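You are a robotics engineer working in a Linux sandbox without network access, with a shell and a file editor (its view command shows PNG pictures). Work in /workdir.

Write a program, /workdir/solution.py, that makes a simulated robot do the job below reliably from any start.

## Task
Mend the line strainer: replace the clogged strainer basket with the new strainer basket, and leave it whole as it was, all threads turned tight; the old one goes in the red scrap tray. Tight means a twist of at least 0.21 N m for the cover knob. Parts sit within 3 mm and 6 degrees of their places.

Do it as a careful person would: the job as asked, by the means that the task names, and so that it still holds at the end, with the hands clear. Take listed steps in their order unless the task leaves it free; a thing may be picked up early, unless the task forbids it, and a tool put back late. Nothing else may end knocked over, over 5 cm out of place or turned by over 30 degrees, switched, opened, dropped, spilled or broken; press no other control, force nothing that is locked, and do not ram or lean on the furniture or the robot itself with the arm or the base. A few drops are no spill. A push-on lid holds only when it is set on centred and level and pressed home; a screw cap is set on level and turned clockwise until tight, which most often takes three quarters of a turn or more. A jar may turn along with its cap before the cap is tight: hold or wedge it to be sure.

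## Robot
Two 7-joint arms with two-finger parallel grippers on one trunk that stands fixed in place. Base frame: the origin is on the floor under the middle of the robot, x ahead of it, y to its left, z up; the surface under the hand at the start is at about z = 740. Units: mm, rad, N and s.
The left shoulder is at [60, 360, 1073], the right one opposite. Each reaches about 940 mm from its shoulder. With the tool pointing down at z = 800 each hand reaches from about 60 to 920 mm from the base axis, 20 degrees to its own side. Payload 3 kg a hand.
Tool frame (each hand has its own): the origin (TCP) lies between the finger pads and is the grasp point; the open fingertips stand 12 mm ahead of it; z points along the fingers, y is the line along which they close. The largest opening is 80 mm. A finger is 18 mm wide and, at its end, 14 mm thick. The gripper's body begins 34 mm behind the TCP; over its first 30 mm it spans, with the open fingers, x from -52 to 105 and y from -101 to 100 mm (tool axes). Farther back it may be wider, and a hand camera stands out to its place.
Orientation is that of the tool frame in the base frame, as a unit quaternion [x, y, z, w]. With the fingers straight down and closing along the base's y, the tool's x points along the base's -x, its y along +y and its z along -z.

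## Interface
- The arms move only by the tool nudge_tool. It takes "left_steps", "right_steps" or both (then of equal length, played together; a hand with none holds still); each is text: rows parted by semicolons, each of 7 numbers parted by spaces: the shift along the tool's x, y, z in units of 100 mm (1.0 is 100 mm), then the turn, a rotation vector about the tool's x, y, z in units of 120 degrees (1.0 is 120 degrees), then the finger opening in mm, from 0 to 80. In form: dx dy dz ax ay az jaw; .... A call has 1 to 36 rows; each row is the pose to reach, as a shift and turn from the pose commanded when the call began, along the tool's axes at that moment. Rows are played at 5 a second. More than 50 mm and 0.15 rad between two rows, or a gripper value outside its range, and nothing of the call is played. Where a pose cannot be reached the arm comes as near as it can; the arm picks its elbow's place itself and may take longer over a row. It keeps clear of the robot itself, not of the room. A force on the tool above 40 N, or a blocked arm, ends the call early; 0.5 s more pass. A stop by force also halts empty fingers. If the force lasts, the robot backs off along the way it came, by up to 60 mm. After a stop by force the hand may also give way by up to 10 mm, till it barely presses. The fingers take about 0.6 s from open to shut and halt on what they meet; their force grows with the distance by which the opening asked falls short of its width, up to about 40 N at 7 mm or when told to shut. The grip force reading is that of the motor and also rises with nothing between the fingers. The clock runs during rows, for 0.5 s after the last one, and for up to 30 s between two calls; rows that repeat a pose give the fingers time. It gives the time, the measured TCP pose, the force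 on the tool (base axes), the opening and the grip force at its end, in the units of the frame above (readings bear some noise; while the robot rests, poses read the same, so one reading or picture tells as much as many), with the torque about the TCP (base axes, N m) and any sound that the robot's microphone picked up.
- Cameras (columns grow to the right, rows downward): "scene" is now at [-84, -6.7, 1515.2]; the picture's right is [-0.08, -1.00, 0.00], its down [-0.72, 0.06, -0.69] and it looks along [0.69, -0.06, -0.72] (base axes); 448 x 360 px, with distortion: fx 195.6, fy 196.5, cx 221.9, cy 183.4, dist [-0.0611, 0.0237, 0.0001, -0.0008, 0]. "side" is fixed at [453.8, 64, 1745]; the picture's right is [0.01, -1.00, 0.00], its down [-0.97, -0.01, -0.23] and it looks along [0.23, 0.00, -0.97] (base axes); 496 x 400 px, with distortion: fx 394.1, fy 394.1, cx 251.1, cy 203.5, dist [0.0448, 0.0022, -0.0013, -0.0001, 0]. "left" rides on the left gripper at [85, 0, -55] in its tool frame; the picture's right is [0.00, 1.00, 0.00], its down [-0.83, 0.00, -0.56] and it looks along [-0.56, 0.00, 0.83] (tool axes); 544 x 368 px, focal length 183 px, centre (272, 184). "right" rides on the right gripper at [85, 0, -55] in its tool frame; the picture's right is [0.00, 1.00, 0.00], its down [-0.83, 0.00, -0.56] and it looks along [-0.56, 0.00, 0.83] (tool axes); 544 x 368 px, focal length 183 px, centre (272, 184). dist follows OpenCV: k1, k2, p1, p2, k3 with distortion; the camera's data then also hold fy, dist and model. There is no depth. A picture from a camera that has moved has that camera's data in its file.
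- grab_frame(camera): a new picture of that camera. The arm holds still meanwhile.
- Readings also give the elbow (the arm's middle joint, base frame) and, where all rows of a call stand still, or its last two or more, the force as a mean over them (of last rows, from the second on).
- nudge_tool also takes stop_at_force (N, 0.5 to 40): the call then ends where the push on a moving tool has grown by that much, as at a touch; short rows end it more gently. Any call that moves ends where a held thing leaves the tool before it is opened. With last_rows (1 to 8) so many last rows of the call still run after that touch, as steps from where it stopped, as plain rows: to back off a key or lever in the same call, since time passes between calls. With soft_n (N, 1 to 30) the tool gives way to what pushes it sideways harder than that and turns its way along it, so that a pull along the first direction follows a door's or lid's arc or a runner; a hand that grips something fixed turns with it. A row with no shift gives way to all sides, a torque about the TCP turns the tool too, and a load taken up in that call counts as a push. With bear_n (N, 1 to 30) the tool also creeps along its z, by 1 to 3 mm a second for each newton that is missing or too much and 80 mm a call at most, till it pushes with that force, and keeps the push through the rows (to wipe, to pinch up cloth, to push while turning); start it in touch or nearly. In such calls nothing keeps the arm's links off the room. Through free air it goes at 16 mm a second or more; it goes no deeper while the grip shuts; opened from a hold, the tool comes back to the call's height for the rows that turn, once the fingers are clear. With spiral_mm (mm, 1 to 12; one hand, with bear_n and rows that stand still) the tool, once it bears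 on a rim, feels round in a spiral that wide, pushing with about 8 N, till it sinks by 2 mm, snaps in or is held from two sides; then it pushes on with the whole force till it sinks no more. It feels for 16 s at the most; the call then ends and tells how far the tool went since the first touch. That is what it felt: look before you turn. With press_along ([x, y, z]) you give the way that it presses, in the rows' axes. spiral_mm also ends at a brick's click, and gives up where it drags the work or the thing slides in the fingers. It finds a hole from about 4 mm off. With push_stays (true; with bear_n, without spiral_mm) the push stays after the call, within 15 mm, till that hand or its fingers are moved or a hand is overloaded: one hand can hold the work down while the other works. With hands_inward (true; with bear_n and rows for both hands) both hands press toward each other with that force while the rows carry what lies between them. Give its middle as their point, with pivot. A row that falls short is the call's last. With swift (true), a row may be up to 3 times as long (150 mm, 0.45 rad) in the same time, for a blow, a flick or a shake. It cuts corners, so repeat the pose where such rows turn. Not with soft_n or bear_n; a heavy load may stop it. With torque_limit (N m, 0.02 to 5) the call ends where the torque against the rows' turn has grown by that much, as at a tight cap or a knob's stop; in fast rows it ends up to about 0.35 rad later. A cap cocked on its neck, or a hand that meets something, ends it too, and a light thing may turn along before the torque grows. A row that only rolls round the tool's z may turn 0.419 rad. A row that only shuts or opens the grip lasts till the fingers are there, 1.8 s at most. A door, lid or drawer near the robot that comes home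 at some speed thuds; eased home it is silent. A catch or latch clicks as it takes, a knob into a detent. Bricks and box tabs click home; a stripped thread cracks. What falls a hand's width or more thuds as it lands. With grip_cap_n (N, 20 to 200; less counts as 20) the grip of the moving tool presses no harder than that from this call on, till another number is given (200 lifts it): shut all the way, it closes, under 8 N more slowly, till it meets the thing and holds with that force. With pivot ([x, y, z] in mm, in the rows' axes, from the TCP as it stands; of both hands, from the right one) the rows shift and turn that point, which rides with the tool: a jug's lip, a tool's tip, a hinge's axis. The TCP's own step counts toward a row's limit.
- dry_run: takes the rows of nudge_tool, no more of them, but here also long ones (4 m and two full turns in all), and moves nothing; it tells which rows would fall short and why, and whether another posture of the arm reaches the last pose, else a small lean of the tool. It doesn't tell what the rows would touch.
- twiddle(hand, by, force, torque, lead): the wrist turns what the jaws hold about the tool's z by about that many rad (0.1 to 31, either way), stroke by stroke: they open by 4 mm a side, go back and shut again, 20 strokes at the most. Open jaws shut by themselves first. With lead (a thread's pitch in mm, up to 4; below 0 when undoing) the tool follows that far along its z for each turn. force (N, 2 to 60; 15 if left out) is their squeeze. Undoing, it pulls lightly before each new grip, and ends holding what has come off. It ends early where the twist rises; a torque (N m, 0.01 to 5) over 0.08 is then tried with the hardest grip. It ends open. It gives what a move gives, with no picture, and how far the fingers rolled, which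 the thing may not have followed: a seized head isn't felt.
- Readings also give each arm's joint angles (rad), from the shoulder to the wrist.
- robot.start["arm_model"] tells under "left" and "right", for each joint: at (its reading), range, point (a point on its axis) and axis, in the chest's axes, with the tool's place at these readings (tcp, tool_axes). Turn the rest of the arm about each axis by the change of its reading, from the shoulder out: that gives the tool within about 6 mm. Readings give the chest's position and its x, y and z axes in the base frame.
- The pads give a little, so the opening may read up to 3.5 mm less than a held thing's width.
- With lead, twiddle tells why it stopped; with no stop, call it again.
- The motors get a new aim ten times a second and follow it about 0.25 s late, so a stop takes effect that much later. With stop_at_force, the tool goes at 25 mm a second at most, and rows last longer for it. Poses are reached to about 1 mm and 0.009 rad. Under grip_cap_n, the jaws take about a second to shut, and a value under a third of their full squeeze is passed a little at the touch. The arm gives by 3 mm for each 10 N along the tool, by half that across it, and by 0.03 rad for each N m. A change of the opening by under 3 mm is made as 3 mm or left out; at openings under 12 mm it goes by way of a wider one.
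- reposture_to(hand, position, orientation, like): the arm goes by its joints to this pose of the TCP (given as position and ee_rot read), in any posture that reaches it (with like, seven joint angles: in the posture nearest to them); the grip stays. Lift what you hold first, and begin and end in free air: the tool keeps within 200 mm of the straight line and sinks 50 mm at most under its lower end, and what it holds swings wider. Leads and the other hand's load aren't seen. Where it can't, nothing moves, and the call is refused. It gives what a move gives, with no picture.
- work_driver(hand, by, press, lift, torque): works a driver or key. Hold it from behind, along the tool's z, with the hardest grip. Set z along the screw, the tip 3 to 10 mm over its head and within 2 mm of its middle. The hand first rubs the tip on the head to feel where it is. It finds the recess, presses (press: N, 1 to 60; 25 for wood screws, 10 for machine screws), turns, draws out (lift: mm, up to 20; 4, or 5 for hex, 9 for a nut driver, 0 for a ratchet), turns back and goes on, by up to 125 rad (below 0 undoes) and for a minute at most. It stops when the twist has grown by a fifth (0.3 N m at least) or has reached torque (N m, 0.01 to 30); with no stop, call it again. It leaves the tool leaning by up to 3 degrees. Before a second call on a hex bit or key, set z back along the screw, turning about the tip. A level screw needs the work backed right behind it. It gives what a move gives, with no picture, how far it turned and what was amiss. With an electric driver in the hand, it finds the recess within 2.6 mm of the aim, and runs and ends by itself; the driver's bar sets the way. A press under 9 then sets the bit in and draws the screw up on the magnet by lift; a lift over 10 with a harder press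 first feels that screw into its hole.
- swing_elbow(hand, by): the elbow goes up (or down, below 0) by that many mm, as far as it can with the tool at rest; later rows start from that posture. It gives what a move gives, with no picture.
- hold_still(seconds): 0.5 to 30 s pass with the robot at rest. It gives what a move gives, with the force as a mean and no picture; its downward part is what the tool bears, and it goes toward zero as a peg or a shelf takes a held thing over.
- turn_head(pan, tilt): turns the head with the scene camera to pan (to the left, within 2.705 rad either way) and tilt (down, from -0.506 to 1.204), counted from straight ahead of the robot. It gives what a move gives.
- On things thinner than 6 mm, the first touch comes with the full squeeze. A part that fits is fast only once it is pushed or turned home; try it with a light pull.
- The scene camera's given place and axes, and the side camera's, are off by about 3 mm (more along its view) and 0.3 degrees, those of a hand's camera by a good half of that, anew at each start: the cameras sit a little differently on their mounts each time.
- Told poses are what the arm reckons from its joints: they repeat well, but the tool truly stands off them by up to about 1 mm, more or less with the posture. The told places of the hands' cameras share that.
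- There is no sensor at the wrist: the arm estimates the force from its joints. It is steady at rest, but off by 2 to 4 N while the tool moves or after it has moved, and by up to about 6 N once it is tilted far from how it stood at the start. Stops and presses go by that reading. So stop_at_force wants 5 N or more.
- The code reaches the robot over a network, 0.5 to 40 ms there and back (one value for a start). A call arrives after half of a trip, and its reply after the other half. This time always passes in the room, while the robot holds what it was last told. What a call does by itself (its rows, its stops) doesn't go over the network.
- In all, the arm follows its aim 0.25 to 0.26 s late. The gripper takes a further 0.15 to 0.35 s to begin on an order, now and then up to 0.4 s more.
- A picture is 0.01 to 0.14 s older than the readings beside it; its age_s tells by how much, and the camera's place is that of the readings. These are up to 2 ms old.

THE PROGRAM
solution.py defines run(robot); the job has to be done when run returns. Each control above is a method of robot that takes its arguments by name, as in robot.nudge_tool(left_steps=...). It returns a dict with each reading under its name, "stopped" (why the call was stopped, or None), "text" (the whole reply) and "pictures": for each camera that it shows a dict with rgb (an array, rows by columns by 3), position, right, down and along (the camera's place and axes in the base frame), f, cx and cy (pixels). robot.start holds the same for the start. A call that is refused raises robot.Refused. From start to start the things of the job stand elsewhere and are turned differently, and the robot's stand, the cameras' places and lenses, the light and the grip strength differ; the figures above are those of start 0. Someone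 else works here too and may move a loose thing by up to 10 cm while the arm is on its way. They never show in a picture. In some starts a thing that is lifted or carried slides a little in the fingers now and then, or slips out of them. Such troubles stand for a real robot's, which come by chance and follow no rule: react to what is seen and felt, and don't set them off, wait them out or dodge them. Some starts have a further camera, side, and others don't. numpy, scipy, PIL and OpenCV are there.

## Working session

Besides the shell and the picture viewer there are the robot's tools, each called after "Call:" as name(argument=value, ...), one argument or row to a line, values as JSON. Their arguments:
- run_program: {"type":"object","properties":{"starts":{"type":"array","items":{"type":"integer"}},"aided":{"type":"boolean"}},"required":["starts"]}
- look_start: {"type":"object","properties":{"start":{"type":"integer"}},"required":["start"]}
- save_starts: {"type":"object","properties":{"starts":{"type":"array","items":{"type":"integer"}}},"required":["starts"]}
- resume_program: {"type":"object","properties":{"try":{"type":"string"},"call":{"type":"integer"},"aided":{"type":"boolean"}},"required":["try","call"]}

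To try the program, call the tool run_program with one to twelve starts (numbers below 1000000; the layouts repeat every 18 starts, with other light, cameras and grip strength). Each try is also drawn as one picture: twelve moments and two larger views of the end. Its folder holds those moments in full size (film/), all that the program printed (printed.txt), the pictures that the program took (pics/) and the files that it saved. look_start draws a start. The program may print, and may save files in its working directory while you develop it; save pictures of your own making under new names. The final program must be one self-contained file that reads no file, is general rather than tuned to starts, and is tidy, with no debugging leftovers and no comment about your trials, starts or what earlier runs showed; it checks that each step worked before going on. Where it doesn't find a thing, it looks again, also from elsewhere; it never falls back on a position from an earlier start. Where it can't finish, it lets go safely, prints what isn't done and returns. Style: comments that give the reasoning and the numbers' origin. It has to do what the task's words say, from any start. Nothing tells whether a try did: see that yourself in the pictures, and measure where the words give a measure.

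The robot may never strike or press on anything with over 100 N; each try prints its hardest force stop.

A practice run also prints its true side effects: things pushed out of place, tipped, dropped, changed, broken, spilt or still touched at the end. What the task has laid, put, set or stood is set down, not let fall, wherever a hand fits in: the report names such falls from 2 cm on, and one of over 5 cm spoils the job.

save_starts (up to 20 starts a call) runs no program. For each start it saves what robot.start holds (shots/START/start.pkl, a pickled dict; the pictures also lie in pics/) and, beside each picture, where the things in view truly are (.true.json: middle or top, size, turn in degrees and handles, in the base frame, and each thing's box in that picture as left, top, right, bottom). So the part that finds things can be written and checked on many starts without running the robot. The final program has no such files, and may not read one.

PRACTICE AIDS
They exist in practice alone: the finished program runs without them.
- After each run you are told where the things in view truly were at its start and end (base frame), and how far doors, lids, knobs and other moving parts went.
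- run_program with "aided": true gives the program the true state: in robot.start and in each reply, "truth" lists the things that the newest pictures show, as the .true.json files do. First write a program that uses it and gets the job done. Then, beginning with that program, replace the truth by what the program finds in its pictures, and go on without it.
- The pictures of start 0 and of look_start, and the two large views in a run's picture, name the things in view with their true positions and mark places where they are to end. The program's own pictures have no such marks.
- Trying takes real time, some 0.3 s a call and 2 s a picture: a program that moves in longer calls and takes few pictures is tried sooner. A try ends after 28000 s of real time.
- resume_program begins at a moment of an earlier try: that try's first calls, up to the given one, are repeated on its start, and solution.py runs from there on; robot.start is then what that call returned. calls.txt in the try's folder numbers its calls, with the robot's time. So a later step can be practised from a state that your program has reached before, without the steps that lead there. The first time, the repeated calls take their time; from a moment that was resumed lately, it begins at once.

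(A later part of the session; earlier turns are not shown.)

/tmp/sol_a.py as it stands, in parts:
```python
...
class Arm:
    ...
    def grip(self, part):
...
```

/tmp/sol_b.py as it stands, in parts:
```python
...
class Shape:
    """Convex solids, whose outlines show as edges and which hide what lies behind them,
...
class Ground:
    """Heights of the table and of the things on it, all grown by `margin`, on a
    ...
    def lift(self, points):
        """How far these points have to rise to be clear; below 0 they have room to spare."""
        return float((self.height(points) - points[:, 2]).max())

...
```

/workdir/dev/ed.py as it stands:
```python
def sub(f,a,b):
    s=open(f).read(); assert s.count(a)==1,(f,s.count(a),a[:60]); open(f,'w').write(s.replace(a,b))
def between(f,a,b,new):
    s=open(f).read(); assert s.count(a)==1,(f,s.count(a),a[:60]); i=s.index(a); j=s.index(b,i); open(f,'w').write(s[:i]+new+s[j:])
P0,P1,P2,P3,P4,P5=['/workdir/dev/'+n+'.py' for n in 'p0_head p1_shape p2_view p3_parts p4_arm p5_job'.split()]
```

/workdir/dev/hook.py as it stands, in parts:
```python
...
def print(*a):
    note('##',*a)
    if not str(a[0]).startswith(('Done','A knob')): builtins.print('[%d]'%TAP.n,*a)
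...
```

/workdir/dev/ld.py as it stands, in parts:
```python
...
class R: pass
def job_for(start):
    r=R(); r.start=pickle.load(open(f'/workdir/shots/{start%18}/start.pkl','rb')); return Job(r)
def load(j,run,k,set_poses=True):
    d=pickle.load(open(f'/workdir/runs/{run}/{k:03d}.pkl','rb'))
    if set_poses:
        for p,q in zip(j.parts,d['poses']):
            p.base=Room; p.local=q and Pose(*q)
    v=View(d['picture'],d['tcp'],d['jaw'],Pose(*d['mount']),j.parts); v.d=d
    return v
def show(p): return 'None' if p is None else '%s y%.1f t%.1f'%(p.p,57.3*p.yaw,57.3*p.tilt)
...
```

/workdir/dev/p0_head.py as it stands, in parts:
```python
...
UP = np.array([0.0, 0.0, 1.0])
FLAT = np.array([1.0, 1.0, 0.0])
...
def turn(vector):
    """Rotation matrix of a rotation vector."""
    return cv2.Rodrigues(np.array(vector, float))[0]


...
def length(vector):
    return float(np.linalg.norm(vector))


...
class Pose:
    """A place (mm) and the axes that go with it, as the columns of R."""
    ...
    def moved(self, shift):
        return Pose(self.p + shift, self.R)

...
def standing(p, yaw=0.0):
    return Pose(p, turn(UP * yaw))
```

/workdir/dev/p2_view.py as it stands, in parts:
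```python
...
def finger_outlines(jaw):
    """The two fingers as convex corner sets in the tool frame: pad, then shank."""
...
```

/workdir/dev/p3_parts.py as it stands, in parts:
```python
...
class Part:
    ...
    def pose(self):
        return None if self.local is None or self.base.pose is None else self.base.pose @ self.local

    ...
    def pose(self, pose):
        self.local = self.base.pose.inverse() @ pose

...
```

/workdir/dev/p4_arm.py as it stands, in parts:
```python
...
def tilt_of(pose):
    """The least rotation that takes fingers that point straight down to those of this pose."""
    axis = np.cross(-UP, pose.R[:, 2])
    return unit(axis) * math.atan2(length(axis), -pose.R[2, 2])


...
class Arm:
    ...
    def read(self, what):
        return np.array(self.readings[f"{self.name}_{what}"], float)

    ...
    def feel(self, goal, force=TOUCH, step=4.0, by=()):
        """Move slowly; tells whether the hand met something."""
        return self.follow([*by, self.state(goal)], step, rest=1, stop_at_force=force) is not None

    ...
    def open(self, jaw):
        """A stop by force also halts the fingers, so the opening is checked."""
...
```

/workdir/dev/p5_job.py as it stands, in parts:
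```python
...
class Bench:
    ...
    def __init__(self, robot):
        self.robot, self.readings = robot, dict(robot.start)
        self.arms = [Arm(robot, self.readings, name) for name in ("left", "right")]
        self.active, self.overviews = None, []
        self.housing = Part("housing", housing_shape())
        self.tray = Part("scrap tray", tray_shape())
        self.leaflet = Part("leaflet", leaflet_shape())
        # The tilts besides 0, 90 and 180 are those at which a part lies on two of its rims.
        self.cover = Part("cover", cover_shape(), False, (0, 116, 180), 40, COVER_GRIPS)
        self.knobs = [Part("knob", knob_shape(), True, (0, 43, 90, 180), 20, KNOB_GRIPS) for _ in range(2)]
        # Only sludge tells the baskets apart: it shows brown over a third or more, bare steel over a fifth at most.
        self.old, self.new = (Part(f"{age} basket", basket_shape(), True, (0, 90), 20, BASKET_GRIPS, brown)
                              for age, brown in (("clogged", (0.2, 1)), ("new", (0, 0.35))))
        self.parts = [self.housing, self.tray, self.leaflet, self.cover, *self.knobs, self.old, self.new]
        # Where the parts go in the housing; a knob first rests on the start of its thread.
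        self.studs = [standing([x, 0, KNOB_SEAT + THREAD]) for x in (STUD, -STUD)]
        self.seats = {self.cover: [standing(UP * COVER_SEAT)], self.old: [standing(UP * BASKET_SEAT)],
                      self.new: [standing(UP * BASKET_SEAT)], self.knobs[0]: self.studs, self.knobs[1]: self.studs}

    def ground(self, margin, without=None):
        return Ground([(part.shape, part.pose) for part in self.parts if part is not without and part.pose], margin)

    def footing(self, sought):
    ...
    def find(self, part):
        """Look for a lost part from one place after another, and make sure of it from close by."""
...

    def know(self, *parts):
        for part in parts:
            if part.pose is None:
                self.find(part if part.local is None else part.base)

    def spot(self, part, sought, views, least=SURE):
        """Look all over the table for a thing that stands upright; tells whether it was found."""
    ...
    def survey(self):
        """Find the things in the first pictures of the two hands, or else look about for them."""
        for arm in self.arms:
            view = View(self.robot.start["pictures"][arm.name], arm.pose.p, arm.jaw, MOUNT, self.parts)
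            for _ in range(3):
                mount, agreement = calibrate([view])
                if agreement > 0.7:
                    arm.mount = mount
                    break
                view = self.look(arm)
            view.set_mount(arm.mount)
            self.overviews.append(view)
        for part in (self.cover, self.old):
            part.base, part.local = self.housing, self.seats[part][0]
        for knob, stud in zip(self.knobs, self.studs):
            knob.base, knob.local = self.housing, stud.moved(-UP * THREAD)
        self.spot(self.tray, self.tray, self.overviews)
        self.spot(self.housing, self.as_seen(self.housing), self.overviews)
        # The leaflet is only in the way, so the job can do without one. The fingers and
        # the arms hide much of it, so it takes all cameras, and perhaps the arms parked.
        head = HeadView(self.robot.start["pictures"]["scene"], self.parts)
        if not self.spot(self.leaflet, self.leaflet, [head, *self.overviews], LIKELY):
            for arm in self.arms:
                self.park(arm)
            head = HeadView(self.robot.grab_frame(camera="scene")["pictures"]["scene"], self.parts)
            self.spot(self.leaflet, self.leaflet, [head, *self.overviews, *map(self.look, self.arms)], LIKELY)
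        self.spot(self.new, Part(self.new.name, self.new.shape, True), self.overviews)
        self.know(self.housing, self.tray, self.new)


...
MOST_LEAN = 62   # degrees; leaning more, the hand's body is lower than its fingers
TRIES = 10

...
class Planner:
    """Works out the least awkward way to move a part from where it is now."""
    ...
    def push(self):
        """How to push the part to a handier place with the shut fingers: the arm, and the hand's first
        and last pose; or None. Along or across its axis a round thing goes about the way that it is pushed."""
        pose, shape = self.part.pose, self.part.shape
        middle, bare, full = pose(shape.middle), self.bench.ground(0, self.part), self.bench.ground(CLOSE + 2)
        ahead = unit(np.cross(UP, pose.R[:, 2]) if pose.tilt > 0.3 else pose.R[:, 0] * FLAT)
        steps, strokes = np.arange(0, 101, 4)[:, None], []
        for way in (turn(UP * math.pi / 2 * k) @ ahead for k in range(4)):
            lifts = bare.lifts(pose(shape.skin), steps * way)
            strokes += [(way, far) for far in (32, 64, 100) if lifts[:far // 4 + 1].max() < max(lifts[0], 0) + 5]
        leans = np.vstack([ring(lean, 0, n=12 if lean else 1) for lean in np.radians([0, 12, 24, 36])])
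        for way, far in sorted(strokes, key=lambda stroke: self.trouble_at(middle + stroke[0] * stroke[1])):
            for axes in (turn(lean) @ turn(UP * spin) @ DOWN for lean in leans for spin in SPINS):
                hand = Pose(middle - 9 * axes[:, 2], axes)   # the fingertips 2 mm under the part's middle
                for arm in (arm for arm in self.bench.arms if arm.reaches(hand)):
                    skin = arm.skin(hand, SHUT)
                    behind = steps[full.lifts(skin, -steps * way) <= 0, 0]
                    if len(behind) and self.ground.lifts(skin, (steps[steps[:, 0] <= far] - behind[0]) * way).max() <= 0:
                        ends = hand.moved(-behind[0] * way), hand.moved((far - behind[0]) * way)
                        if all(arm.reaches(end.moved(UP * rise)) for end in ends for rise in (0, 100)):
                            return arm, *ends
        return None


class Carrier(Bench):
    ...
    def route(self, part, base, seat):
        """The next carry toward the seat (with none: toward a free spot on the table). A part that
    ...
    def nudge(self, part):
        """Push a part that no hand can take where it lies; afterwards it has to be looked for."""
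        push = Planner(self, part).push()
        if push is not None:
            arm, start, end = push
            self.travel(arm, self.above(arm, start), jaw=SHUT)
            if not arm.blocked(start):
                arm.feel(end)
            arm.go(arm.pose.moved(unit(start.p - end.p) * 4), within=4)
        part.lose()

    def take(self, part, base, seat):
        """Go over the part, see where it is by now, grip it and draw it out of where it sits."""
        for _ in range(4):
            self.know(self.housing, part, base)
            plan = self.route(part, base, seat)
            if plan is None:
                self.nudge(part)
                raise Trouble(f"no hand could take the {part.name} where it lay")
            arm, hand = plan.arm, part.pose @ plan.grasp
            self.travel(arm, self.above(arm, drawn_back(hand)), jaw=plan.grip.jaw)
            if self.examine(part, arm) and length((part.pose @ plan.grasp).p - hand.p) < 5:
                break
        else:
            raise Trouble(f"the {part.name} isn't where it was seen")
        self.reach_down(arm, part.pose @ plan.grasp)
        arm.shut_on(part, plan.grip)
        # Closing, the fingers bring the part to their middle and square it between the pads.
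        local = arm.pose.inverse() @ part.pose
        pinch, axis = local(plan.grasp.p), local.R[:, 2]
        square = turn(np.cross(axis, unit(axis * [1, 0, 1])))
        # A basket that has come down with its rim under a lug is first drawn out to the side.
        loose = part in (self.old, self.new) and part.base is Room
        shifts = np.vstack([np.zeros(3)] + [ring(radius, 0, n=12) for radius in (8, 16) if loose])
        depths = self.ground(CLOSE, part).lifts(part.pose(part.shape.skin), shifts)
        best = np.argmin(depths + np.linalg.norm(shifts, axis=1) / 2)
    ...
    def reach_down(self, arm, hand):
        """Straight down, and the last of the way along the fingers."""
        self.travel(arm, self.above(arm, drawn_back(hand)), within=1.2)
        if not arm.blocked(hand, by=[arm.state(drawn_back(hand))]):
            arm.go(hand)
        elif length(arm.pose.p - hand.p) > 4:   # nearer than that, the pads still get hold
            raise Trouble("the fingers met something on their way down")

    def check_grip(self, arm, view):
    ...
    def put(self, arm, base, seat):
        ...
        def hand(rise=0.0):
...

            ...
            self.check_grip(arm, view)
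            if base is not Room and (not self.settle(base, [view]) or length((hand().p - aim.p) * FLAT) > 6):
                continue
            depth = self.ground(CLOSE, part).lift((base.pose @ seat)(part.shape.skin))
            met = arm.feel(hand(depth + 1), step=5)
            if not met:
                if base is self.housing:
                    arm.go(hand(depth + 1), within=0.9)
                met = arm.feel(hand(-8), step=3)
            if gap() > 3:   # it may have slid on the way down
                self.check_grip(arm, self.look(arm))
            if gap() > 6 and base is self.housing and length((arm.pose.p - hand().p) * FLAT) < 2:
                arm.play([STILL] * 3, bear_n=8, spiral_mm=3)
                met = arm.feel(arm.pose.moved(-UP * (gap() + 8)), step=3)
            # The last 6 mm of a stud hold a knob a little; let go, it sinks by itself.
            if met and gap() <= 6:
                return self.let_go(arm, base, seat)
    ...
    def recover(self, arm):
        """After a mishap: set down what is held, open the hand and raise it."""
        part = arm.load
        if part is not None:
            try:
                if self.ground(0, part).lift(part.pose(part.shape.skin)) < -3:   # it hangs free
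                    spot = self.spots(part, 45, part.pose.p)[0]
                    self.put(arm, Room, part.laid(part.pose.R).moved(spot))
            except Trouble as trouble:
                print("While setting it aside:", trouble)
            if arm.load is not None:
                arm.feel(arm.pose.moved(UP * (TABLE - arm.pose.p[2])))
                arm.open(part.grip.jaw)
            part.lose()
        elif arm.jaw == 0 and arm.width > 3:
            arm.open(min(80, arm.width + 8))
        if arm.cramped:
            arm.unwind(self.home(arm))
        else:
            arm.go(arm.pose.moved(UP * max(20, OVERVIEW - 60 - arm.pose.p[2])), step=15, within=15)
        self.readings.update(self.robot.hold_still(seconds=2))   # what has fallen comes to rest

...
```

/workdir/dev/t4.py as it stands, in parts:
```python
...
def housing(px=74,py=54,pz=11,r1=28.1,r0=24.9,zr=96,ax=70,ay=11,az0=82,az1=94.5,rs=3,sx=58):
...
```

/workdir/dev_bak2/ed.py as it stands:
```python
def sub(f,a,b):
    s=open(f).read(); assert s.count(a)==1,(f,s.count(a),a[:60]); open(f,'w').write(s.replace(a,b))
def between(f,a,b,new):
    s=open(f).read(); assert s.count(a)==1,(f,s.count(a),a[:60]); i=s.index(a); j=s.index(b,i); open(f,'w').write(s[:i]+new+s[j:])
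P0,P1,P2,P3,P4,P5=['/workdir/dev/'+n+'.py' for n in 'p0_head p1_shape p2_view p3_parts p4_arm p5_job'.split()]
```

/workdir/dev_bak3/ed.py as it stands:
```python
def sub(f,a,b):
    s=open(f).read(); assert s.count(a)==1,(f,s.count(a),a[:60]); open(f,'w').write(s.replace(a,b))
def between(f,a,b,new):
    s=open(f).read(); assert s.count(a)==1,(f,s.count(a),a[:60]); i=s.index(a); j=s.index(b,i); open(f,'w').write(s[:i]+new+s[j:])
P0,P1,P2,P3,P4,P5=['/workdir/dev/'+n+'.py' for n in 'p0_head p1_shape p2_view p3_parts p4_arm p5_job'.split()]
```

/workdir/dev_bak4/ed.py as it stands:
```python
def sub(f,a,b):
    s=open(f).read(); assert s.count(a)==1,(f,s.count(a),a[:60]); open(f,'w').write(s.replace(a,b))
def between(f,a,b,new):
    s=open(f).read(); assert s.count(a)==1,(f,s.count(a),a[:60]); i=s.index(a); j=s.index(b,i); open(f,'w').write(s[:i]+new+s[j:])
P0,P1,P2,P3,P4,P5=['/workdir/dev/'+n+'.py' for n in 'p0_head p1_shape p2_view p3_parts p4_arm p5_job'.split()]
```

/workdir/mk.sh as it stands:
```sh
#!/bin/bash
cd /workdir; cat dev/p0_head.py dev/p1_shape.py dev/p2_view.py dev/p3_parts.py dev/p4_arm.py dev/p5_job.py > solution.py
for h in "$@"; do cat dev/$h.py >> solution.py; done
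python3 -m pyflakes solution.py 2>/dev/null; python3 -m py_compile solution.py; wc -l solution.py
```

```bash
cd /workdir && python3 - <<'E'
exec(open('/workdir/dev/ed.py').read())
sub(P5,'if pose.tilt > 0.3 else pose.R[:, 0] * FLAT)','if abs(pose.R[2, 2]) < 0.95 else pose.R[:, 0] * FLAT)')
sub(P5,'met = arm.feel(hand(-8), step=3)','met = arm.feel(hand(-20), step=3)')
sub(P5,'''        self.active, self.overviews = None, []
''','''        self.active, self.overviews = None, []
        self.snags = []   # (shape, pose) of the places where the fingers met something unknown
''')
sub(P5,'''        return Ground([(part.shape, part.pose) for part in self.parts if part is not without and part.pose], margin)
''','''        things = [(part.shape, part.pose) for part in self.parts if part is not without and part.pose]
        return Ground(things + self.snags, margin)
''')
sub(P5,'''        elif length(arm.pose.p - hand.p) > 4:   # nearer than that, the pads still get hold
''','''        elif length(arm.pose.p - hand.p) > 4:   # nearer than that, the pads still get hold
            self.snags.append((Shape([(pad, None, 0) for pad in finger_outlines(arm.jaw)[::2]]), hand))
''')
sub(P5,'''            if plan is None:
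                self.nudge(part)
''','''            if plan is None and self.snags:   # what was in the way may be gone by now
                self.snags.clear()
                plan = self.route(part, base, seat)
            if plan is None:
                self.nudge(part)
''')
sub(P5,'''        self.reach_down(arm, part.pose @ plan.grasp)
''','''        self.reach_down(arm, part.pose @ plan.grasp)
        self.snags.clear()
''')
E
./mk.sh; cat > /tmp/t3.py <<'E'
exec(open('/workdir/dev/ld.py').read())
j=job_for(3); v=load(j,'042_start3',53); part=j.knobs[1]; j.overviews=[v]
print([show(p.pose) for p in j.parts])
part.pose=Pose([642.7,-34.8,758.2],turn([math.pi,0,0])); t=time.time()
p=Planner(j,part).push(); print(p and (p[0].name,p[1].p,p[2].p,57.3*tilt_of(p[1])),time.time()-t)
if p:
    part.pose=part.pose.moved((p[2].p-p[1].p)*.8); r=j.route(part,j.housing,j.studs[1]); print(r and (r.arm.name,r.grip,show(r.seat)))
j=job_for(9); v=load(j,'042_start9',24); part=j.old; j.overviews=[v]
for i in range(4):
    r=j.route(part,j.tray,standing(UP*4)); h=part.pose@r.grasp; print(r.arm.name,r.grip,h.p,57.3*tilt_of(h))
    j.snags.append((Shape([(pad, None, 0) for pad in finger_outlines(r.grip.jaw)[::2]]), h))
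E
python3 /tmp/t3.py
```

```text
1657 solution.py
['[719.7  49.8 740. ] y89.9 t0.0', '[ 611.5 -164.6  740. ] y93.0 t0.0', '[999.2  50.5 740. ] y89.3 t0.0', '[719.7  49.8 836. ] y89.9 t0.0', '[599.  110.5 740. ] y74.8 t0.0', 'None', '[ 661.5 -158.5  765. ] y93.1 t90.0', '[719.7  49.8 762. ] y14.9 t0.0']
('left', array([640.8,   5.2, 758.3]), array([640.8, -26.8, 758.3]), array([ -0., -12.,   0.])) 1.834660530090332
None
right Grip(height=64, width=42.2, jaw=52, short=0) [602.5   1.3 760. ] [-3.1 -1.4  0. ]
left Grip(height=102.5, width=13.4, jaw=22, short=0) [579.8 -29.8 761.1] [ 42. -33.   0.]Traceback (most recent call last):
  File "/tmp/t3.py", line 10, in <module>
    r=j.route(part,j.tray,standing(UP*4)); h=part.pose@r.grasp; print(r.arm.name,r.grip,h.p,57.3*tilt_of(h))
                                                       ^^^^^^^
AttributeError: 'NoneType' object has no attribute 'grasp'
```

```bash
cd /workdir && python3 - <<'E'
exec(open('/workdir/dev/ed.py').read())
sub(P5,'''            if plan is None and self.snags:   # what was in the way may be gone by now
                self.snags.clear()
                plan = self.route(part, base, seat)
''','')
sub(P5,'''        push = Planner(self, part).push()
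        if push is not None:
''','''        push = Planner(self, part).push() if part.base is not self.housing else None
        self.snags.clear()
        if push is not None:
''')
E
./mk.sh; cat > /tmp/t3.py <<'E'
exec(open('/workdir/dev/ld.py').read())
j=job_for(3); v=load(j,'042_start3',53); part=j.knobs[1]; j.overviews=[v]
part.pose=Pose([642.7,-34.8,758.2],turn([math.pi,0,0])); t=time.time()
for i in range(6):
    r=j.route(part,j.housing,j.studs[1]); print(show(part.pose),r and (r.arm.name,r.grip,show(r.seat)),time.time()-t)
    if r: break
    p=Planner(j,part).push(); print(p and (p[0].name,p[1].p,p[2].p,57.3*tilt_of(p[1])),time.time()-t)
    part.pose=part.pose.moved((p[2].p-p[1].p)*.85)
E
python3 /tmp/t3.py
```

```text
1655 solution.py
[642.7 -34.8 758.2] y0.0 t180.0 None 5.6174938678741455
('left', array([640.8,   5.2, 758.3]), array([640.8, -26.8, 758.3]), array([ -0., -12.,   0.])) 7.55153489112854
[642.7 -62.  758.2] y0.0 t180.0 None 12.493451595306396
('left', array([610.7, -62. , 758.5]), array([642.7, -62. , 758.5]), array([ 0., -0.,  0.])) 14.87688136100769
[669.9 -62.  758.2] y0.0 t180.0 None 19.281510591506958
('left', array([629.9, -62. , 758.5]), array([661.9, -62. , 758.5]), array([ 0., -0.,  0.])) 21.573704957962036
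[697.1 -62.  758.2] y0.0 t180.0 ('right', Grip(height=0, width=31, jaw=40, short=0), '[ 579.5 -378.8  758.9] y176.2 t100.0') 25.676822662353516
```

```bash
cd /workdir && sed -i 's/^TRIES = 10/TRIES = 16       # for one step; standing a fallen part up again can take five of them/' dev/p5_job.py && ./mk.sh hook drop dropb
```

```text
1773 solution.py
```

Call:
run_program(
  starts=[3,9,1,4,10,15],
  aided=true,
)

```text
start 3: the program ran to its end; ended at 957 s after 499 calls; force stops 0; side effects: none; picture: runs/043_start3/film.png
truly, at the start (base frame, mm): new strainer basket middle [843.0, 272.0, 789.0], turned 7.0 degrees; strainer cover middle [720.0, 50.0, 853.0], turned -90.0 degrees; cover knob middle [720.0, 108.0, 852.0], turned -90.0 degrees; cover knob middle [720.0, -8.0, 852.0], turned -90.0 degrees; red scrap tray top [614.0, -164.0, 744.0], turned -87.0 degrees; red scrap tray middle [614.0, -164.0, 755.0], turned -87.0 degrees; strainer housing middle [720.0, 50.0, 799.0], turned -90.0 degrees
truly, at the end (base frame, mm): new strainer basket middle [718.0, 51.0, 811.0], turned -22.0 degrees; strainer cover middle [719.0, 50.0, 853.0], turned -90.0 degrees; cover knob middle [719.0, 108.0, 852.0], turned -9.0 degrees; cover knob middle [719.0, -8.0, 852.0], turned -19.0 degrees; clogged strainer basket middle [613.0, -167.0, 765.0], turned 92.0 degrees; red scrap tray top [614.0, -164.0, 744.0], turned -87.0 degrees; red scrap tray middle [614.0, -164.0, 755.0], turned -87.0 degrees
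[170] INJECTED DROP clogged basket [691.3  -8.2 880.3] y86.7 t0.4
[172] Trying again: the clogged basket slipped out of the fingers
[215] INJECTED DROP new basket [709.2  64.6 858.5] y-26.8 t0.4
[217] Trying again: the new basket slipped out of the fingers

start 9: the program ran to its end; ended at 934 s after 484 calls; force stops 0; side effects: none; picture: runs/043_start9/film.png
truly, at the start (base frame, mm): new strainer basket middle [579.0, 140.0, 789.0], turned 78.0 degrees; strainer cover middle [720.0, 50.0, 853.0], turned -90.0 degrees; cover knob middle [720.0, 108.0, 852.0], turned -90.0 degrees; cover knob middle [720.0, -8.0, 852.0], turned -90.0 degrees; red scrap tray top [717.0, -183.0, 744.0], turned -96.0 degrees; red scrap tray middle [717.0, -183.0, 755.0], turned -96.0 degrees; strainer housing middle [720.0, 50.0, 799.0], turned -90.0 degrees; leaflet middle [945.0, 192.0, 873.0], turned -78.0 degrees
truly, at the end (base frame, mm): new strainer basket middle [719.0, 50.0, 811.0], turned 87.0 degrees; strainer cover middle [720.0, 50.0, 853.0], turned -90.0 degrees; cover knob middle [720.0, 108.0, 852.0], turned -32.0 degrees; cover knob middle [720.0, -8.0, 852.0], turned -27.0 degrees; clogged strainer basket middle [716.0, -183.0, 793.0], turned -97.0 degrees; red scrap tray top [717.0, -183.0, 744.0], turned -96.0 degrees; red scrap tray middle [717.0, -183.0, 755.0], turned -96.0 degrees
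[158] INJECTED DROP clogged basket [684.2  -4.2 878.4] y90.0 t0.2
[160] Trying again: the clogged basket slipped out of the fingers
[198] INJECTED DROP new basket [687.4  72.4 858.4] y-0.0 t0.2
[200] Trying again: the new basket slipped out of the fingers

start 1: the program ran to its end; ended at 1118 s after 525 calls; force stops 0; side effects: none; picture: runs/043_start1/film.png
truly, at the start (base frame, mm): new strainer basket middle [541.0, 130.0, 789.0], turned 115.0 degrees; strainer cover middle [720.0, 100.0, 853.0], turned -90.0 degrees; cover knob middle [720.0, 158.0, 852.0], turned -90.0 degrees; cover knob middle [720.0, 42.0, 852.0], turned -90.0 degrees; red scrap tray top [610.0, -143.0, 744.0], turned -117.0 degrees; red scrap tray middle [610.0, -143.0, 755.0], turned -117.0 degrees; strainer housing middle [720.0, 100.0, 799.0], turned -90.0 degrees
truly, at the end (base frame, mm): new strainer basket middle [718.0, 99.0, 811.0], turned 130.0 degrees; strainer cover middle [720.0, 99.0, 853.0], turned -91.0 degrees; cover knob middle [719.0, 158.0, 852.0], turned -48.0 degrees; cover knob middle [719.0, 42.0, 852.0], turned -14.0 degrees; clogged strainer basket middle [608.0, -146.0, 765.0], turned 62.0 degrees; red scrap tray top [607.0, -150.0, 744.0], turned -118.0 degrees; red scrap tray middle [607.0, -150.0, 755.0], turned -118.0 degrees
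[158] INJECTED DROP clogged basket [678.3   5.9 856.7] y79.5 t0.3
[160] Trying again: the clogged basket slipped out of the fingers
[185] Trying again: no hand could take the clogged basket where it lay
[254] INJECTED DROP new basket [701.5 102.8 857.7] y13.2 t0.3
[256] Trying again: the new basket slipped out of the fingers

start 4: the program ran to its end; ended at 1100 s after 504 calls; force stops 0; side effects: none; picture: runs/043_start4/film.png
truly, at the start (base frame, mm): new strainer basket middle [626.0, 181.0, 789.0], turned -79.0 degrees; strainer cover middle [720.0, 50.0, 853.0], turned -90.0 degrees; cover knob middle [720.0, 108.0, 852.0], turned -90.0 degrees; cover knob middle [720.0, -8.0, 852.0], turned -90.0 degrees; red scrap tray top [721.0, -182.0, 744.0], turned -119.0 degrees; red scrap tray middle [721.0, -182.0, 755.0], turned -119.0 degrees; strainer housing middle [720.0, 50.0, 799.0], turned -90.0 degrees
truly, at the end (base frame, mm): new strainer basket middle [720.0, 49.0, 811.0], turned -2.0 degrees; strainer cover middle [720.0, 49.0, 853.0], turned -91.0 degrees; cover knob middle [720.0, 108.0, 852.0], turned 86.0 degrees; cover knob middle [719.0, -8.0, 852.0], turned -30.0 degrees; clogged strainer basket middle [721.0, -175.0, 765.0], turned 61.0 degrees; red scrap tray top [721.0, -182.0, 744.0], turned -119.0 degrees; red scrap tray middle [721.0, -182.0, 755.0], turned -119.0 degrees
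[158] INJECTED DROP clogged basket [692.8  11.3 879. ] y90.1 t0.2
[160] Trying again: the clogged basket slipped out of the fingers
[204] INJECTED DROP new basket [687.   95.7 879.3] y-9.8 t0.1
[206] Trying again: the new basket slipped out of the fingers
[225] Trying again: no hand could take the new basket where it lay

start 10: the program ran to its end; ended at 1013 s after 485 calls; force stops 0; side effects: none; picture: runs/043_start10/film.png
truly, at the start (base frame, mm): new strainer basket middle [703.0, 274.0, 789.0], turned 92.0 degrees; strainer cover middle [720.0, 50.0, 853.0], turned -90.0 degrees; cover knob middle [720.0, 108.0, 852.0], turned -90.0 degrees; cover knob middle [720.0, -8.0, 852.0], turned -90.0 degrees; red scrap tray top [633.0, -167.0, 744.0], turned -85.0 degrees; red scrap tray middle [633.0, -167.0, 755.0], turned -85.0 degrees; strainer housing middle [720.0, 50.0, 799.0], turned -90.0 degrees
truly, at the end (base frame, mm): new strainer basket middle [719.0, 50.0, 811.0], turned 54.0 degrees; strainer cover middle [720.0, 49.0, 853.0], turned -91.0 degrees; cover knob middle [720.0, 107.0, 852.0], turned -96.0 degrees; cover knob middle [719.0, -9.0, 852.0], turned -17.0 degrees; clogged strainer basket middle [632.0, -166.0, 765.0], turned -85.0 degrees; red scrap tray top [633.0, -167.0, 744.0], turned -85.0 degrees; red scrap tray middle [633.0, -167.0, 755.0], turned -85.0 degrees
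[163] INJECTED DROP clogged basket [701.9   9.3 878.8] y87.8 t0.2
[165] Trying again: the clogged basket slipped out of the fingers
[192] Trying again: the clogged basket slipped out of the fingers
[234] INJECTED DROP new basket [718.9  50.7 857.3] y-15.0 t0.3
[236] Trying again: the new basket slipped out of the fingers

start 15: the program ran to its end; ended at 1013 s after 490 calls; force stops 0; side effects: none; picture: runs/043_start15/film.png
truly, at the start (base frame, mm): new strainer basket middle [618.0, 11.0, 789.0], turned -114.0 degrees; strainer cover middle [720.0, 0.0, 853.0], turned -90.0 degrees; cover knob middle [720.0, 58.0, 852.0], turned -90.0 degrees; cover knob middle [720.0, -58.0, 852.0], turned -90.0 degrees; red scrap tray top [717.0, -205.0, 744.0], turned -72.0 degrees; red scrap tray middle [717.0, -205.0, 755.0], turned -72.0 degrees; strainer housing middle [720.0, 0.0, 799.0], turned -90.0 degrees
truly, at the end (base frame, mm): new strainer basket middle [719.0, -1.0, 811.0], turned -128.0 degrees; strainer cover middle [720.0, 0.0, 853.0], turned -91.0 degrees; cover knob middle [719.0, 58.0, 852.0], turned -36.0 degrees; cover knob middle [720.0, -58.0, 852.0], turned 11.0 degrees; clogged strainer basket middle [715.0, -206.0, 793.0], turned -103.0 degrees; red scrap tray top [717.0, -205.0, 744.0], turned -72.0 degrees; red scrap tray middle [717.0, -205.0, 755.0], turned -72.0 degrees
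[166] INJECTED DROP clogged basket [703.1 -26.  878.1] y90.2 t0.2
[168] Trying again: the clogged basket slipped out of the fingers
[203] INJECTED DROP new basket [649.7   7.4 777.2] y0.0 t0.2
[205] Trying again: the new basket slipped out of the fingers
```

```bash
cd /workdir && python3 - <<'E'
exec(open('/workdir/dev/ed.py').read())
s=open(P0).read()
if not s.startswith('"""'):
    open(P0,'w').write('''"""Mend the line strainer: unscrew its two knobs, lift off the cover, put the clogged basket in
the scrap tray and the new one in its place, put the cover back and screw both knobs tight.

Things are found by fitting the edges of their shapes to the hand cameras' pictures. Each part
is looked at just before it is gripped, in the fingers before it is put down, and again where it
was put; what has slipped or been moved is looked for and taken up anew. Units: mm, rad, N, N m.
"""

'''+s)
sub(P5,'''    def know(self, *parts):
        for part in parts:
            if part.pose is None:
                self.find(part if part.local is None else part.base)
''','''    def know(self, *parts):
        """Find those that are lost; first the housing, which the others ride on or lean against."""
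        for part in (self.housing, *parts):
            if part.pose is None:
                self.find(part)
''')
sub(P5,'self.know(self.housing, self.tray, self.new)','self.know(self.tray, self.new)')
sub(P5,'self.know(self.housing, part, base)','self.know(base, part)')
sub(P5,'''                if self.ground(0, part).lift(part.pose(part.shape.skin)) < -3:   # it hangs free
''','''                if self.housing.pose and self.ground(0, part).lift(part.pose(part.shape.skin)) < -3:   # it hangs free
''')
sub(P5,'''    except Trouble as trouble:
        print(f"Giving up''','''    except Exception as trouble:   # whatever it is, the hands must still let go and get clear
        print(f"Giving up''')
E
grep -n "\.base\b" dev/p5_job.py | cut -c1-150; grep -n "know(" dev/p5_job.py
```

```text
43:        firm = [(part.shape, part.pose) for part in self.parts if part.pose and not (part.grips and part.base is Room)]
121:        part.base, part.doubted = self.housing if mounted else Room, None
138:        if part.base is self.housing and not self.settle(self.housing, views):
187:        riders = [(other.shape, other.local.p) for other in self.parts if other.base is part]
217:            part.base, part.local = self.housing, self.seats[part][0]
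219:            knob.base, knob.local = self.housing, stud.moved(-UP * THREAD)
390:        push = Planner(self, part).push() if part.base is not self.housing else None
422:        loose = part in (self.old, self.new) and part.base is Room
427:        part.base, arm.load = arm, part
497:        part.base, part.local = base, seat
541:        near, far = sorted((foot, plan.base.pose(plan.seat.p)), key=lambda p: length((p - self.housing.pose.p) * FLAT))
552:        self.put(plan.arm, plan.base, plan.seat)
553:        if plan.base is Room and plan.seat.tilt > 0.05:
556:        if plan.base is not base or not self.examine(part, plan.arm):
567:        if part.base is not self.housing or part.pose.tilt > 0.05:
701:        if knob.base is self.housing and not self.unscrew(knob):
190:    def know(self, *parts):
231:        self.know(self.tray, self.new)
403:            self.know(base, part)
470:            self.know(base)
592:            self.know(knob)
700:        self.know(knob)
706:        self.know(knob)
```

```bash
cd /workdir && python3 - <<'E'
exec(open('/workdir/dev/ed.py').read())
sub(P5,'''            except Trouble as trouble:
                print(f"The {arm.name} hand may not''','''            except Exception as trouble:
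                print(f"The {arm.name} hand may not''')
E
./mk.sh; awk 'length>130' solution.py | wc -l; rm -rf dev_bak4; cp -r dev dev_bak4; cp solution.py dev_bak4/solution_044.py
```

```text
1664 solution.py
0
```

Call:
run_program(
  starts=[400,401,402,403,404,405,406,407,408,409,410,411],
)

```text
start 400: the program ran to its end; ended at 870 s after 480 calls; force stops 0; side effects: none; picture: runs/044_start400/film.png
truly, at the start (base frame, mm): new strainer basket middle [626.0, 181.0, 789.0], turned -79.0 degrees; strainer cover middle [720.0, 50.0, 853.0], turned -90.0 degrees; cover knob middle [720.0, 108.0, 852.0], turned -90.0 degrees; cover knob middle [720.0, -8.0, 852.0], turned -90.0 degrees; red scrap tray top [721.0, -182.0, 744.0], turned -119.0 degrees; red scrap tray middle [721.0, -182.0, 755.0], turned -119.0 degrees; strainer housing middle [720.0, 50.0, 799.0], turned -90.0 degrees; leaflet middle [986.0, 168.0, 873.0], turned -97.0 degrees
truly, at the end (base frame, mm): new strainer basket middle [717.0, 50.0, 811.0], turned -96.0 degrees; strainer cover middle [718.0, 50.0, 853.0], turned -92.0 degrees; cover knob middle [720.0, 108.0, 852.0], turned 71.0 degrees; cover knob middle [716.0, -8.0, 852.0], turned -32.0 degrees; clogged strainer basket middle [721.0, -182.0, 793.0], turned -105.0 degrees; red scrap tray top [721.0, -182.0, 744.0], turned -119.0 degrees; red scrap tray middle [721.0, -182.0, 755.0], turned -119.0 degrees
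Done: take off the first knob
Done: take off the second knob
Done: take off the cover
Done: put the clogged basket in the scrap tray
Done: put the new basket in the housing
Done: put the cover back
A knob is tight at 0.34 N m.
Done: screw the second knob tight
A knob is tight at 0.31 N m.
Done: screw the first knob tight
Done: see that the clogged basket is still in the tray

start 401: the program ran to its end; ended at 842 s after 464 calls; force stops 0; side effects: none; picture: runs/044_start401/film.png
truly, at the start (base frame, mm): new strainer basket middle [820.0, 144.0, 789.0], turned -73.0 degrees; strainer cover middle [720.0, 50.0, 853.0], turned -90.0 degrees; cover knob middle [720.0, 108.0, 852.0], turned -90.0 degrees; cover knob middle [720.0, -8.0, 852.0], turned -90.0 degrees; red scrap tray top [662.0, -173.0, 744.0], turned -81.0 degrees; red scrap tray middle [662.0, -173.0, 755.0], turned -81.0 degrees; strainer housing middle [720.0, 50.0, 799.0], turned -90.0 degrees
truly, at the end (base frame, mm): new strainer basket middle [719.0, 51.0, 811.0], turned -88.0 degrees; strainer cover middle [720.0, 51.0, 853.0], turned -90.0 degrees; cover knob middle [720.0, 108.0, 852.0], turned -25.0 degrees; cover knob middle [719.0, -8.0, 852.0], turned -10.0 degrees; clogged strainer basket middle [659.0, -174.0, 793.0], turned -97.0 degrees; red scrap tray top [662.0, -173.0, 744.0], turned -81.0 degrees; red scrap tray middle [662.0, -173.0, 755.0], turned -81.0 degrees
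Done: take off the first knob
Done: take off the second knob
Done: take off the cover
Done: put the clogged basket in the scrap tray
Done: put the new basket in the housing
Done: put the cover back
A knob is tight at 0.27 N m.
Done: screw the second knob tight
A knob is tight at 0.36 N m.
Done: screw the first knob tight
Done: see that the clogged basket is still in the tray

start 402: the program ran to its end; ended at 813 s after 429 calls; force stops 0; side effects: none; picture: runs/044_start402/film.png
truly, at the start (base frame, mm): new strainer basket middle [665.0, 292.0, 789.0], turned 10.0 degrees; strainer cover middle [720.0, 50.0, 853.0], turned -90.0 degrees; cover knob middle [720.0, 108.0, 852.0], turned -90.0 degrees; cover knob middle [720.0, -8.0, 852.0], turned -90.0 degrees; red scrap tray top [761.0, -146.0, 744.0], turned -62.0 degrees; red scrap tray middle [761.0, -146.0, 755.0], turned -62.0 degrees; strainer housing middle [720.0, 50.0, 799.0], turned -90.0 degrees
truly, at the end (base frame, mm): new strainer basket middle [719.0, 51.0, 811.0], turned -20.0 degrees; strainer cover middle [720.0, 51.0, 853.0], turned -91.0 degrees; cover knob middle [720.0, 109.0, 852.0], turned -68.0 degrees; cover knob middle [718.0, -7.0, 852.0], turned -11.0 degrees; clogged strainer basket middle [760.0, -147.0, 793.0], turned -108.0 degrees; red scrap tray top [761.0, -146.0, 744.0], turned -62.0 degrees
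Done: take off the first knob
Done: take off the second knob
Done: take off the cover
Done: put the clogged basket in the scrap tray
Done: put the new basket in the housing
Done: put the cover back
A knob is tight at 0.28 N m.
Done: screw the second knob tight
A knob is tight at 0.41 N m.
Done: screw the first knob tight
Done: see that the clogged basket is still in the tray

start 403: the program ran to its end; ended at 849 s after 445 calls; force stops 0; side effects: none; picture: runs/044_start403/film.png
truly, at the start (base frame, mm): new strainer basket middle [908.0, 157.0, 789.0], turned -90.0 degrees; strainer cover middle [770.0, 50.0, 853.0], turned -90.0 degrees; cover knob middle [770.0, 108.0, 852.0], turned -90.0 degrees; cover knob middle [770.0, -8.0, 852.0], turned -90.0 degrees; red scrap tray top [836.0, -140.0, 744.0], turned -83.0 degrees; strainer housing middle [770.0, 50.0, 799.0], turned -90.0 degrees; red scrap tray middle [836.0, -140.0, 755.0], turned -83.0 degrees
truly, at the end (base frame, mm): new strainer basket middle [769.0, 49.0, 811.0], turned -106.0 degrees; strainer cover middle [770.0, 49.0, 853.0], turned -91.0 degrees; cover knob middle [770.0, 108.0, 852.0], turned -15.0 degrees; cover knob middle [769.0, -8.0, 852.0], turned -17.0 degrees; clogged strainer basket middle [833.0, -141.0, 793.0], turned -98.0 degrees; red scrap tray top [836.0, -140.0, 744.0], turned -83.0 degrees
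Done: take off the first knob
Done: take off the second knob
Done: take off the cover
Done: put the clogged basket in the scrap tray
Done: put the new basket in the housing
Done: put the cover back
A knob is tight at 0.30 N m.
Done: screw the second knob tight
A knob is tight at 0.34 N m.
Done: screw the first knob tight
Done: see that the clogged basket is still in the tray

start 404: the program ran to its end; ended at 805 s after 438 calls; force stops 0; side effects: none; picture: runs/044_start404/film.png
truly, at the start (base frame, mm): new strainer basket middle [822.0, 230.0, 789.0], turned 1.0 degrees; strainer cover middle [720.0, 50.0, 853.0], turned -90.0 degrees; cover knob middle [720.0, 108.0, 852.0], turned -90.0 degrees; cover knob middle [720.0, -8.0, 852.0], turned -90.0 degrees; red scrap tray top [746.0, -183.0, 744.0], turned -106.0 degrees; red scrap tray middle [746.0, -183.0, 755.0], turned -106.0 degrees; strainer housing middle [720.0, 50.0, 799.0], turned -90.0 degrees
truly, at the end (base frame, mm): new strainer basket middle [719.0, 51.0, 811.0], turned -14.0 degrees; strainer cover middle [720.0, 50.0, 853.0], turned -90.0 degrees; cover knob middle [720.0, 108.0, 852.0], turned -13.0 degrees; cover knob middle [720.0, -8.0, 852.0], turned -11.0 degrees; clogged strainer basket middle [745.0, -183.0, 793.0], turned -106.0 degrees; red scrap tray top [746.0, -183.0, 744.0], turned -106.0 degrees
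Done: take off the first knob
Done: take off the second knob
Done: take off the cover
Done: put the clogged basket in the scrap tray
Done: put the new basket in the housing
Done: put the cover back
A knob is tight at 0.31 N m.
Done: screw the second knob tight
A knob is tight at 0.26 N m.
Done: screw the first knob tight
Done: see that the clogged basket is still in the tray

start 405: the program ran to its end; ended at 952 s after 501 calls; force stops 0; side effects: none; picture: runs/044_start405/film.png
truly, at the start (base frame, mm): new strainer basket middle [579.0, 140.0, 789.0], turned 78.0 degrees; strainer cover middle [720.0, 50.0, 853.0], turned -90.0 degrees; cover knob middle [720.0, 108.0, 852.0], turned -90.0 degrees; cover knob middle [720.0, -8.0, 852.0], turned -90.0 degrees; red scrap tray top [717.0, -183.0, 744.0], turned -96.0 degrees; red scrap tray middle [717.0, -183.0, 755.0], turned -96.0 degrees; strainer housing middle [720.0, 50.0, 799.0], turned -90.0 degrees
truly, at the end (base frame, mm): new strainer basket middle [718.0, 51.0, 811.0], turned 77.0 degrees; strainer cover middle [720.0, 50.0, 853.0], turned -91.0 degrees; cover knob middle [720.0, 108.0, 852.0], turned -56.0 degrees; cover knob middle [718.0, -8.0, 852.0], turned -24.0 degrees; clogged strainer basket middle [715.0, -183.0, 793.0], turned -111.0 degrees; red scrap tray top [717.0, -183.0, 744.0], turned -96.0 degrees; red scrap tray middle [717.0, -183.0, 755.0], turned -96.0 degrees
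Done: take off the first knob
Done: take off the second knob
Done: take off the cover
Done: put the clogged basket in the scrap tray
Done: put the new basket in the housing
Done: put the cover back
A knob is tight at 0.31 N m.
Done: screw the second knob tight
A knob is tight at 0.31 N m.
Done: screw the first knob tight
Done: see that the clogged basket is still in the tray

start 406: the program ran to its end; ended at 803 s after 422 calls; force stops 0; side effects: none; picture: runs/044_start406/film.png
truly, at the start (base frame, mm): new strainer basket middle [703.0, 274.0, 789.0], turned 92.0 degrees; strainer cover middle [720.0, 50.0, 853.0], turned -90.0 degrees; cover knob middle [720.0, 108.0, 852.0], turned -90.0 degrees; cover knob middle [720.0, -8.0, 852.0], turned -90.0 degrees; red scrap tray top [633.0, -167.0, 744.0], turned -85.0 degrees; red scrap tray middle [633.0, -167.0, 755.0], turned -85.0 degrees; strainer housing middle [720.0, 50.0, 799.0], turned -90.0 degrees
truly, at the end (base frame, mm): new strainer basket middle [719.0, 50.0, 811.0], turned 77.0 degrees; strainer cover middle [720.0, 50.0, 853.0], turned -90.0 degrees; cover knob middle [720.0, 108.0, 852.0], turned -95.0 degrees; cover knob middle [719.0, -8.0, 852.0], turned -25.0 degrees; clogged strainer basket middle [630.0, -167.0, 793.0], turned -101.0 degrees; red scrap tray top [633.0, -167.0, 744.0], turned -85.0 degrees; red scrap tray middle [633.0, -167.0, 755.0], turned -85.0 degrees
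Done: take off the first knob
Done: take off the second knob
Done: take off the cover
Done: put the clogged basket in the scrap tray
Done: put the new basket in the housing
Done: put the cover back
A knob is tight at 0.37 N m.
Done: screw the second knob tight
A knob is tight at 0.36 N m.
Done: screw the first knob tight
Done: see that the clogged basket is still in the tray

start 407: the program ran to its end; ended at 782 s after 414 calls; force stops 0; side effects: none; picture: runs/044_start407/film.png
truly, at the start (base frame, mm): new strainer basket middle [588.0, 54.0, 789.0], turned 5.0 degrees; strainer cover middle [720.0, 50.0, 853.0], turned -90.0 degrees; cover knob middle [720.0, 108.0, 852.0], turned -90.0 degrees; cover knob middle [720.0, -8.0, 852.0], turned -90.0 degrees; red scrap tray top [708.0, -135.0, 744.0], turned -96.0 degrees; red scrap tray middle [708.0, -135.0, 755.0], turned -96.0 degrees; strainer housing middle [720.0, 50.0, 799.0], turned -90.0 degrees
truly, at the end (base frame, mm): new strainer basket middle [718.0, 49.0, 811.0], turned -10.0 degrees; strainer cover middle [718.0, 49.0, 853.0], turned -91.0 degrees; cover knob middle [719.0, 108.0, 852.0], turned -36.0 degrees; cover knob middle [719.0, -8.0, 852.0], turned -69.0 degrees; clogged strainer basket middle [707.0, -135.0, 793.0], turned -96.0 degrees; red scrap tray top [708.0, -135.0, 744.0], turned -96.0 degrees
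Done: take off the first knob
Done: take off the second knob
Done: take off the cover
Done: put the clogged basket in the scrap tray
Done: put the new basket in the housing
Done: put the cover back
A knob is tight at 0.37 N m.
Done: screw the second knob tight
A knob is tight at 0.37 N m.
Done: screw the first knob tight
Done: see that the clogged basket is still in the tray

start 408: the program ran to its end; ended at 876 s after 463 calls; force stops 0; side effects: none; picture: runs/044_start408/film.png
truly, at the start (base frame, mm): new strainer basket middle [649.0, 59.0, 789.0], turned -154.0 degrees; strainer cover middle [770.0, 100.0, 853.0], turned -90.0 degrees; cover knob middle [770.0, 158.0, 852.0], turned -90.0 degrees; cover knob middle [770.0, 42.0, 852.0], turned -90.0 degrees; red scrap tray top [854.0, -129.0, 744.0], turned -101.0 degrees; strainer housing middle [770.0, 100.0, 799.0], turned -90.0 degrees; red scrap tray middle [854.0, -129.0, 755.0], turned -101.0 degrees
truly, at the end (base frame, mm): new strainer basket middle [770.0, 100.0, 811.0], turned -140.0 degrees; strainer cover middle [770.0, 100.0, 853.0], turned -91.0 degrees; cover knob middle [771.0, 157.0, 852.0], turned -33.0 degrees; cover knob middle [769.0, 41.0, 852.0], turned -46.0 degrees; clogged strainer basket middle [850.0, -129.0, 793.0], turned -102.0 degrees; red scrap tray top [854.0, -129.0, 744.0], turned -101.0 degrees
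Done: take off the first knob
Done: take off the second knob
Done: take off the cover
Done: put the clogged basket in the scrap tray
Done: put the new basket in the housing
Done: put the cover back
A knob is tight at 0.35 N m.
Done: screw the second knob tight
A knob is tight at 0.35 N m.
Done: screw the first knob tight
Done: see that the clogged basket is still in the tray

start 409: the program ran to its end; ended at 907 s after 482 calls; force stops 0; side effects: none; picture: runs/044_start409/film.png
truly, at the start (base frame, mm): new strainer basket middle [823.0, 193.0, 789.0], turned -37.0 degrees; strainer cover middle [770.0, 0.0, 853.0], turned -90.0 degrees; cover knob middle [770.0, 58.0, 852.0], turned -90.0 degrees; cover knob middle [770.0, -58.0, 852.0], turned -90.0 degrees; red scrap tray top [763.0, -234.0, 744.0], turned -125.0 degrees; red scrap tray middle [763.0, -234.0, 755.0], turned -125.0 degrees; strainer housing middle [770.0, 0.0, 799.0], turned -90.0 degrees
truly, at the end (base frame, mm): new strainer basket middle [769.0, 1.0, 811.0], turned -51.0 degrees; strainer cover middle [769.0, 0.0, 853.0], turned -90.0 degrees; cover knob middle [769.0, 58.0, 852.0], turned -23.0 degrees; cover knob middle [769.0, -58.0, 852.0], turned -20.0 degrees; clogged strainer basket middle [763.0, -235.0, 793.0], turned -113.0 degrees; red scrap tray top [763.0, -234.0, 744.0], turned -125.0 degrees; red scrap tray middle [763.0, -234.0, 755.0], turned -125.0 degrees
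Done: take off the first knob
Done: take off the second knob
Done: take off the cover
Done: put the clogged basket in the scrap tray
Done: put the new basket in the housing
Trying again: the cover slipped out of the fingers
Done: put the cover back
A knob is tight at 0.43 N m.
Done: screw the second knob tight
A knob is tight at 0.40 N m.
Done: screw the first knob tight
Done: see that the clogged basket is still in the tray

start 410: the program ran to its end; ended at 803 s after 449 calls; force stops 0; side effects: none; picture: runs/044_start410/film.png
truly, at the start (base frame, mm): new strainer basket middle [680.0, 279.0, 789.0], turned 127.0 degrees; strainer cover middle [720.0, 150.0, 853.0], turned -90.0 degrees; cover knob middle [720.0, 208.0, 852.0], turned -90.0 degrees; cover knob middle [720.0, 92.0, 852.0], turned -90.0 degrees; red scrap tray top [689.0, -63.0, 744.0], turned -117.0 degrees; strainer housing middle [720.0, 150.0, 799.0], turned -90.0 degrees; red scrap tray middle [689.0, -63.0, 755.0], turned -117.0 degrees
truly, at the end (base frame, mm): new strainer basket middle [719.0, 149.0, 811.0], turned 127.0 degrees; strainer cover middle [720.0, 150.0, 853.0], turned -90.0 degrees; cover knob middle [720.0, 208.0, 852.0], turned -15.0 degrees; cover knob middle [719.0, 92.0, 852.0], turned -17.0 degrees; clogged strainer basket middle [687.0, -63.0, 793.0], turned -103.0 degrees; red scrap tray top [689.0, -63.0, 744.0], turned -117.0 degrees
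Done: take off the first knob
Done: take off the second knob
Done: take off the cover
Done: put the clogged basket in the scrap tray
Done: put the new basket in the housing
Done: put the cover back
A knob is tight at 0.30 N m.
Done: screw the second knob tight
A knob is tight at 0.39 N m.
Done: screw the first knob tight
Done: see that the clogged basket is still in the tray

start 411: the program ran to its end; ended at 873 s after 436 calls; force stops 0; side effects: none; picture: runs/044_start411/film.png
truly, at the start (base frame, mm): new strainer basket middle [618.0, 11.0, 789.0], turned -114.0 degrees; strainer cover middle [720.0, 0.0, 853.0], turned -90.0 degrees; cover knob middle [720.0, 58.0, 852.0], turned -90.0 degrees; cover knob middle [720.0, -58.0, 852.0], turned -90.0 degrees; red scrap tray top [717.0, -204.0, 744.0], turned -72.0 degrees; strainer housing middle [720.0, 0.0, 799.0], turned -90.0 degrees; red scrap tray middle [717.0, -204.0, 755.0], turned -72.0 degrees
truly, at the end (base frame, mm): new strainer basket middle [718.0, -1.0, 811.0], turned -114.0 degrees; strainer cover middle [719.0, -1.0, 853.0], turned -90.0 degrees; cover knob middle [719.0, 58.0, 852.0], turned -17.0 degrees; cover knob middle [719.0, -58.0, 852.0], turned 15.0 degrees; clogged strainer basket middle [715.0, -205.0, 793.0], turned -103.0 degrees; red scrap tray top [717.0, -204.0, 744.0], turned -72.0 degrees; red scrap tray middle [717.0, -204.0, 755.0], turned -72.0 degrees
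Done: take off the first knob
Done: take off the second knob
Done: take off the cover
Done: put the clogged basket in the scrap tray
Done: put the new basket in the housing
Done: put the cover back
A knob is tight at 0.32 N m.
Done: screw the second knob tight
A knob is tight at 0.43 N m.
Done: screw the first knob tight
Done: see that the clogged basket is still in the tray
```

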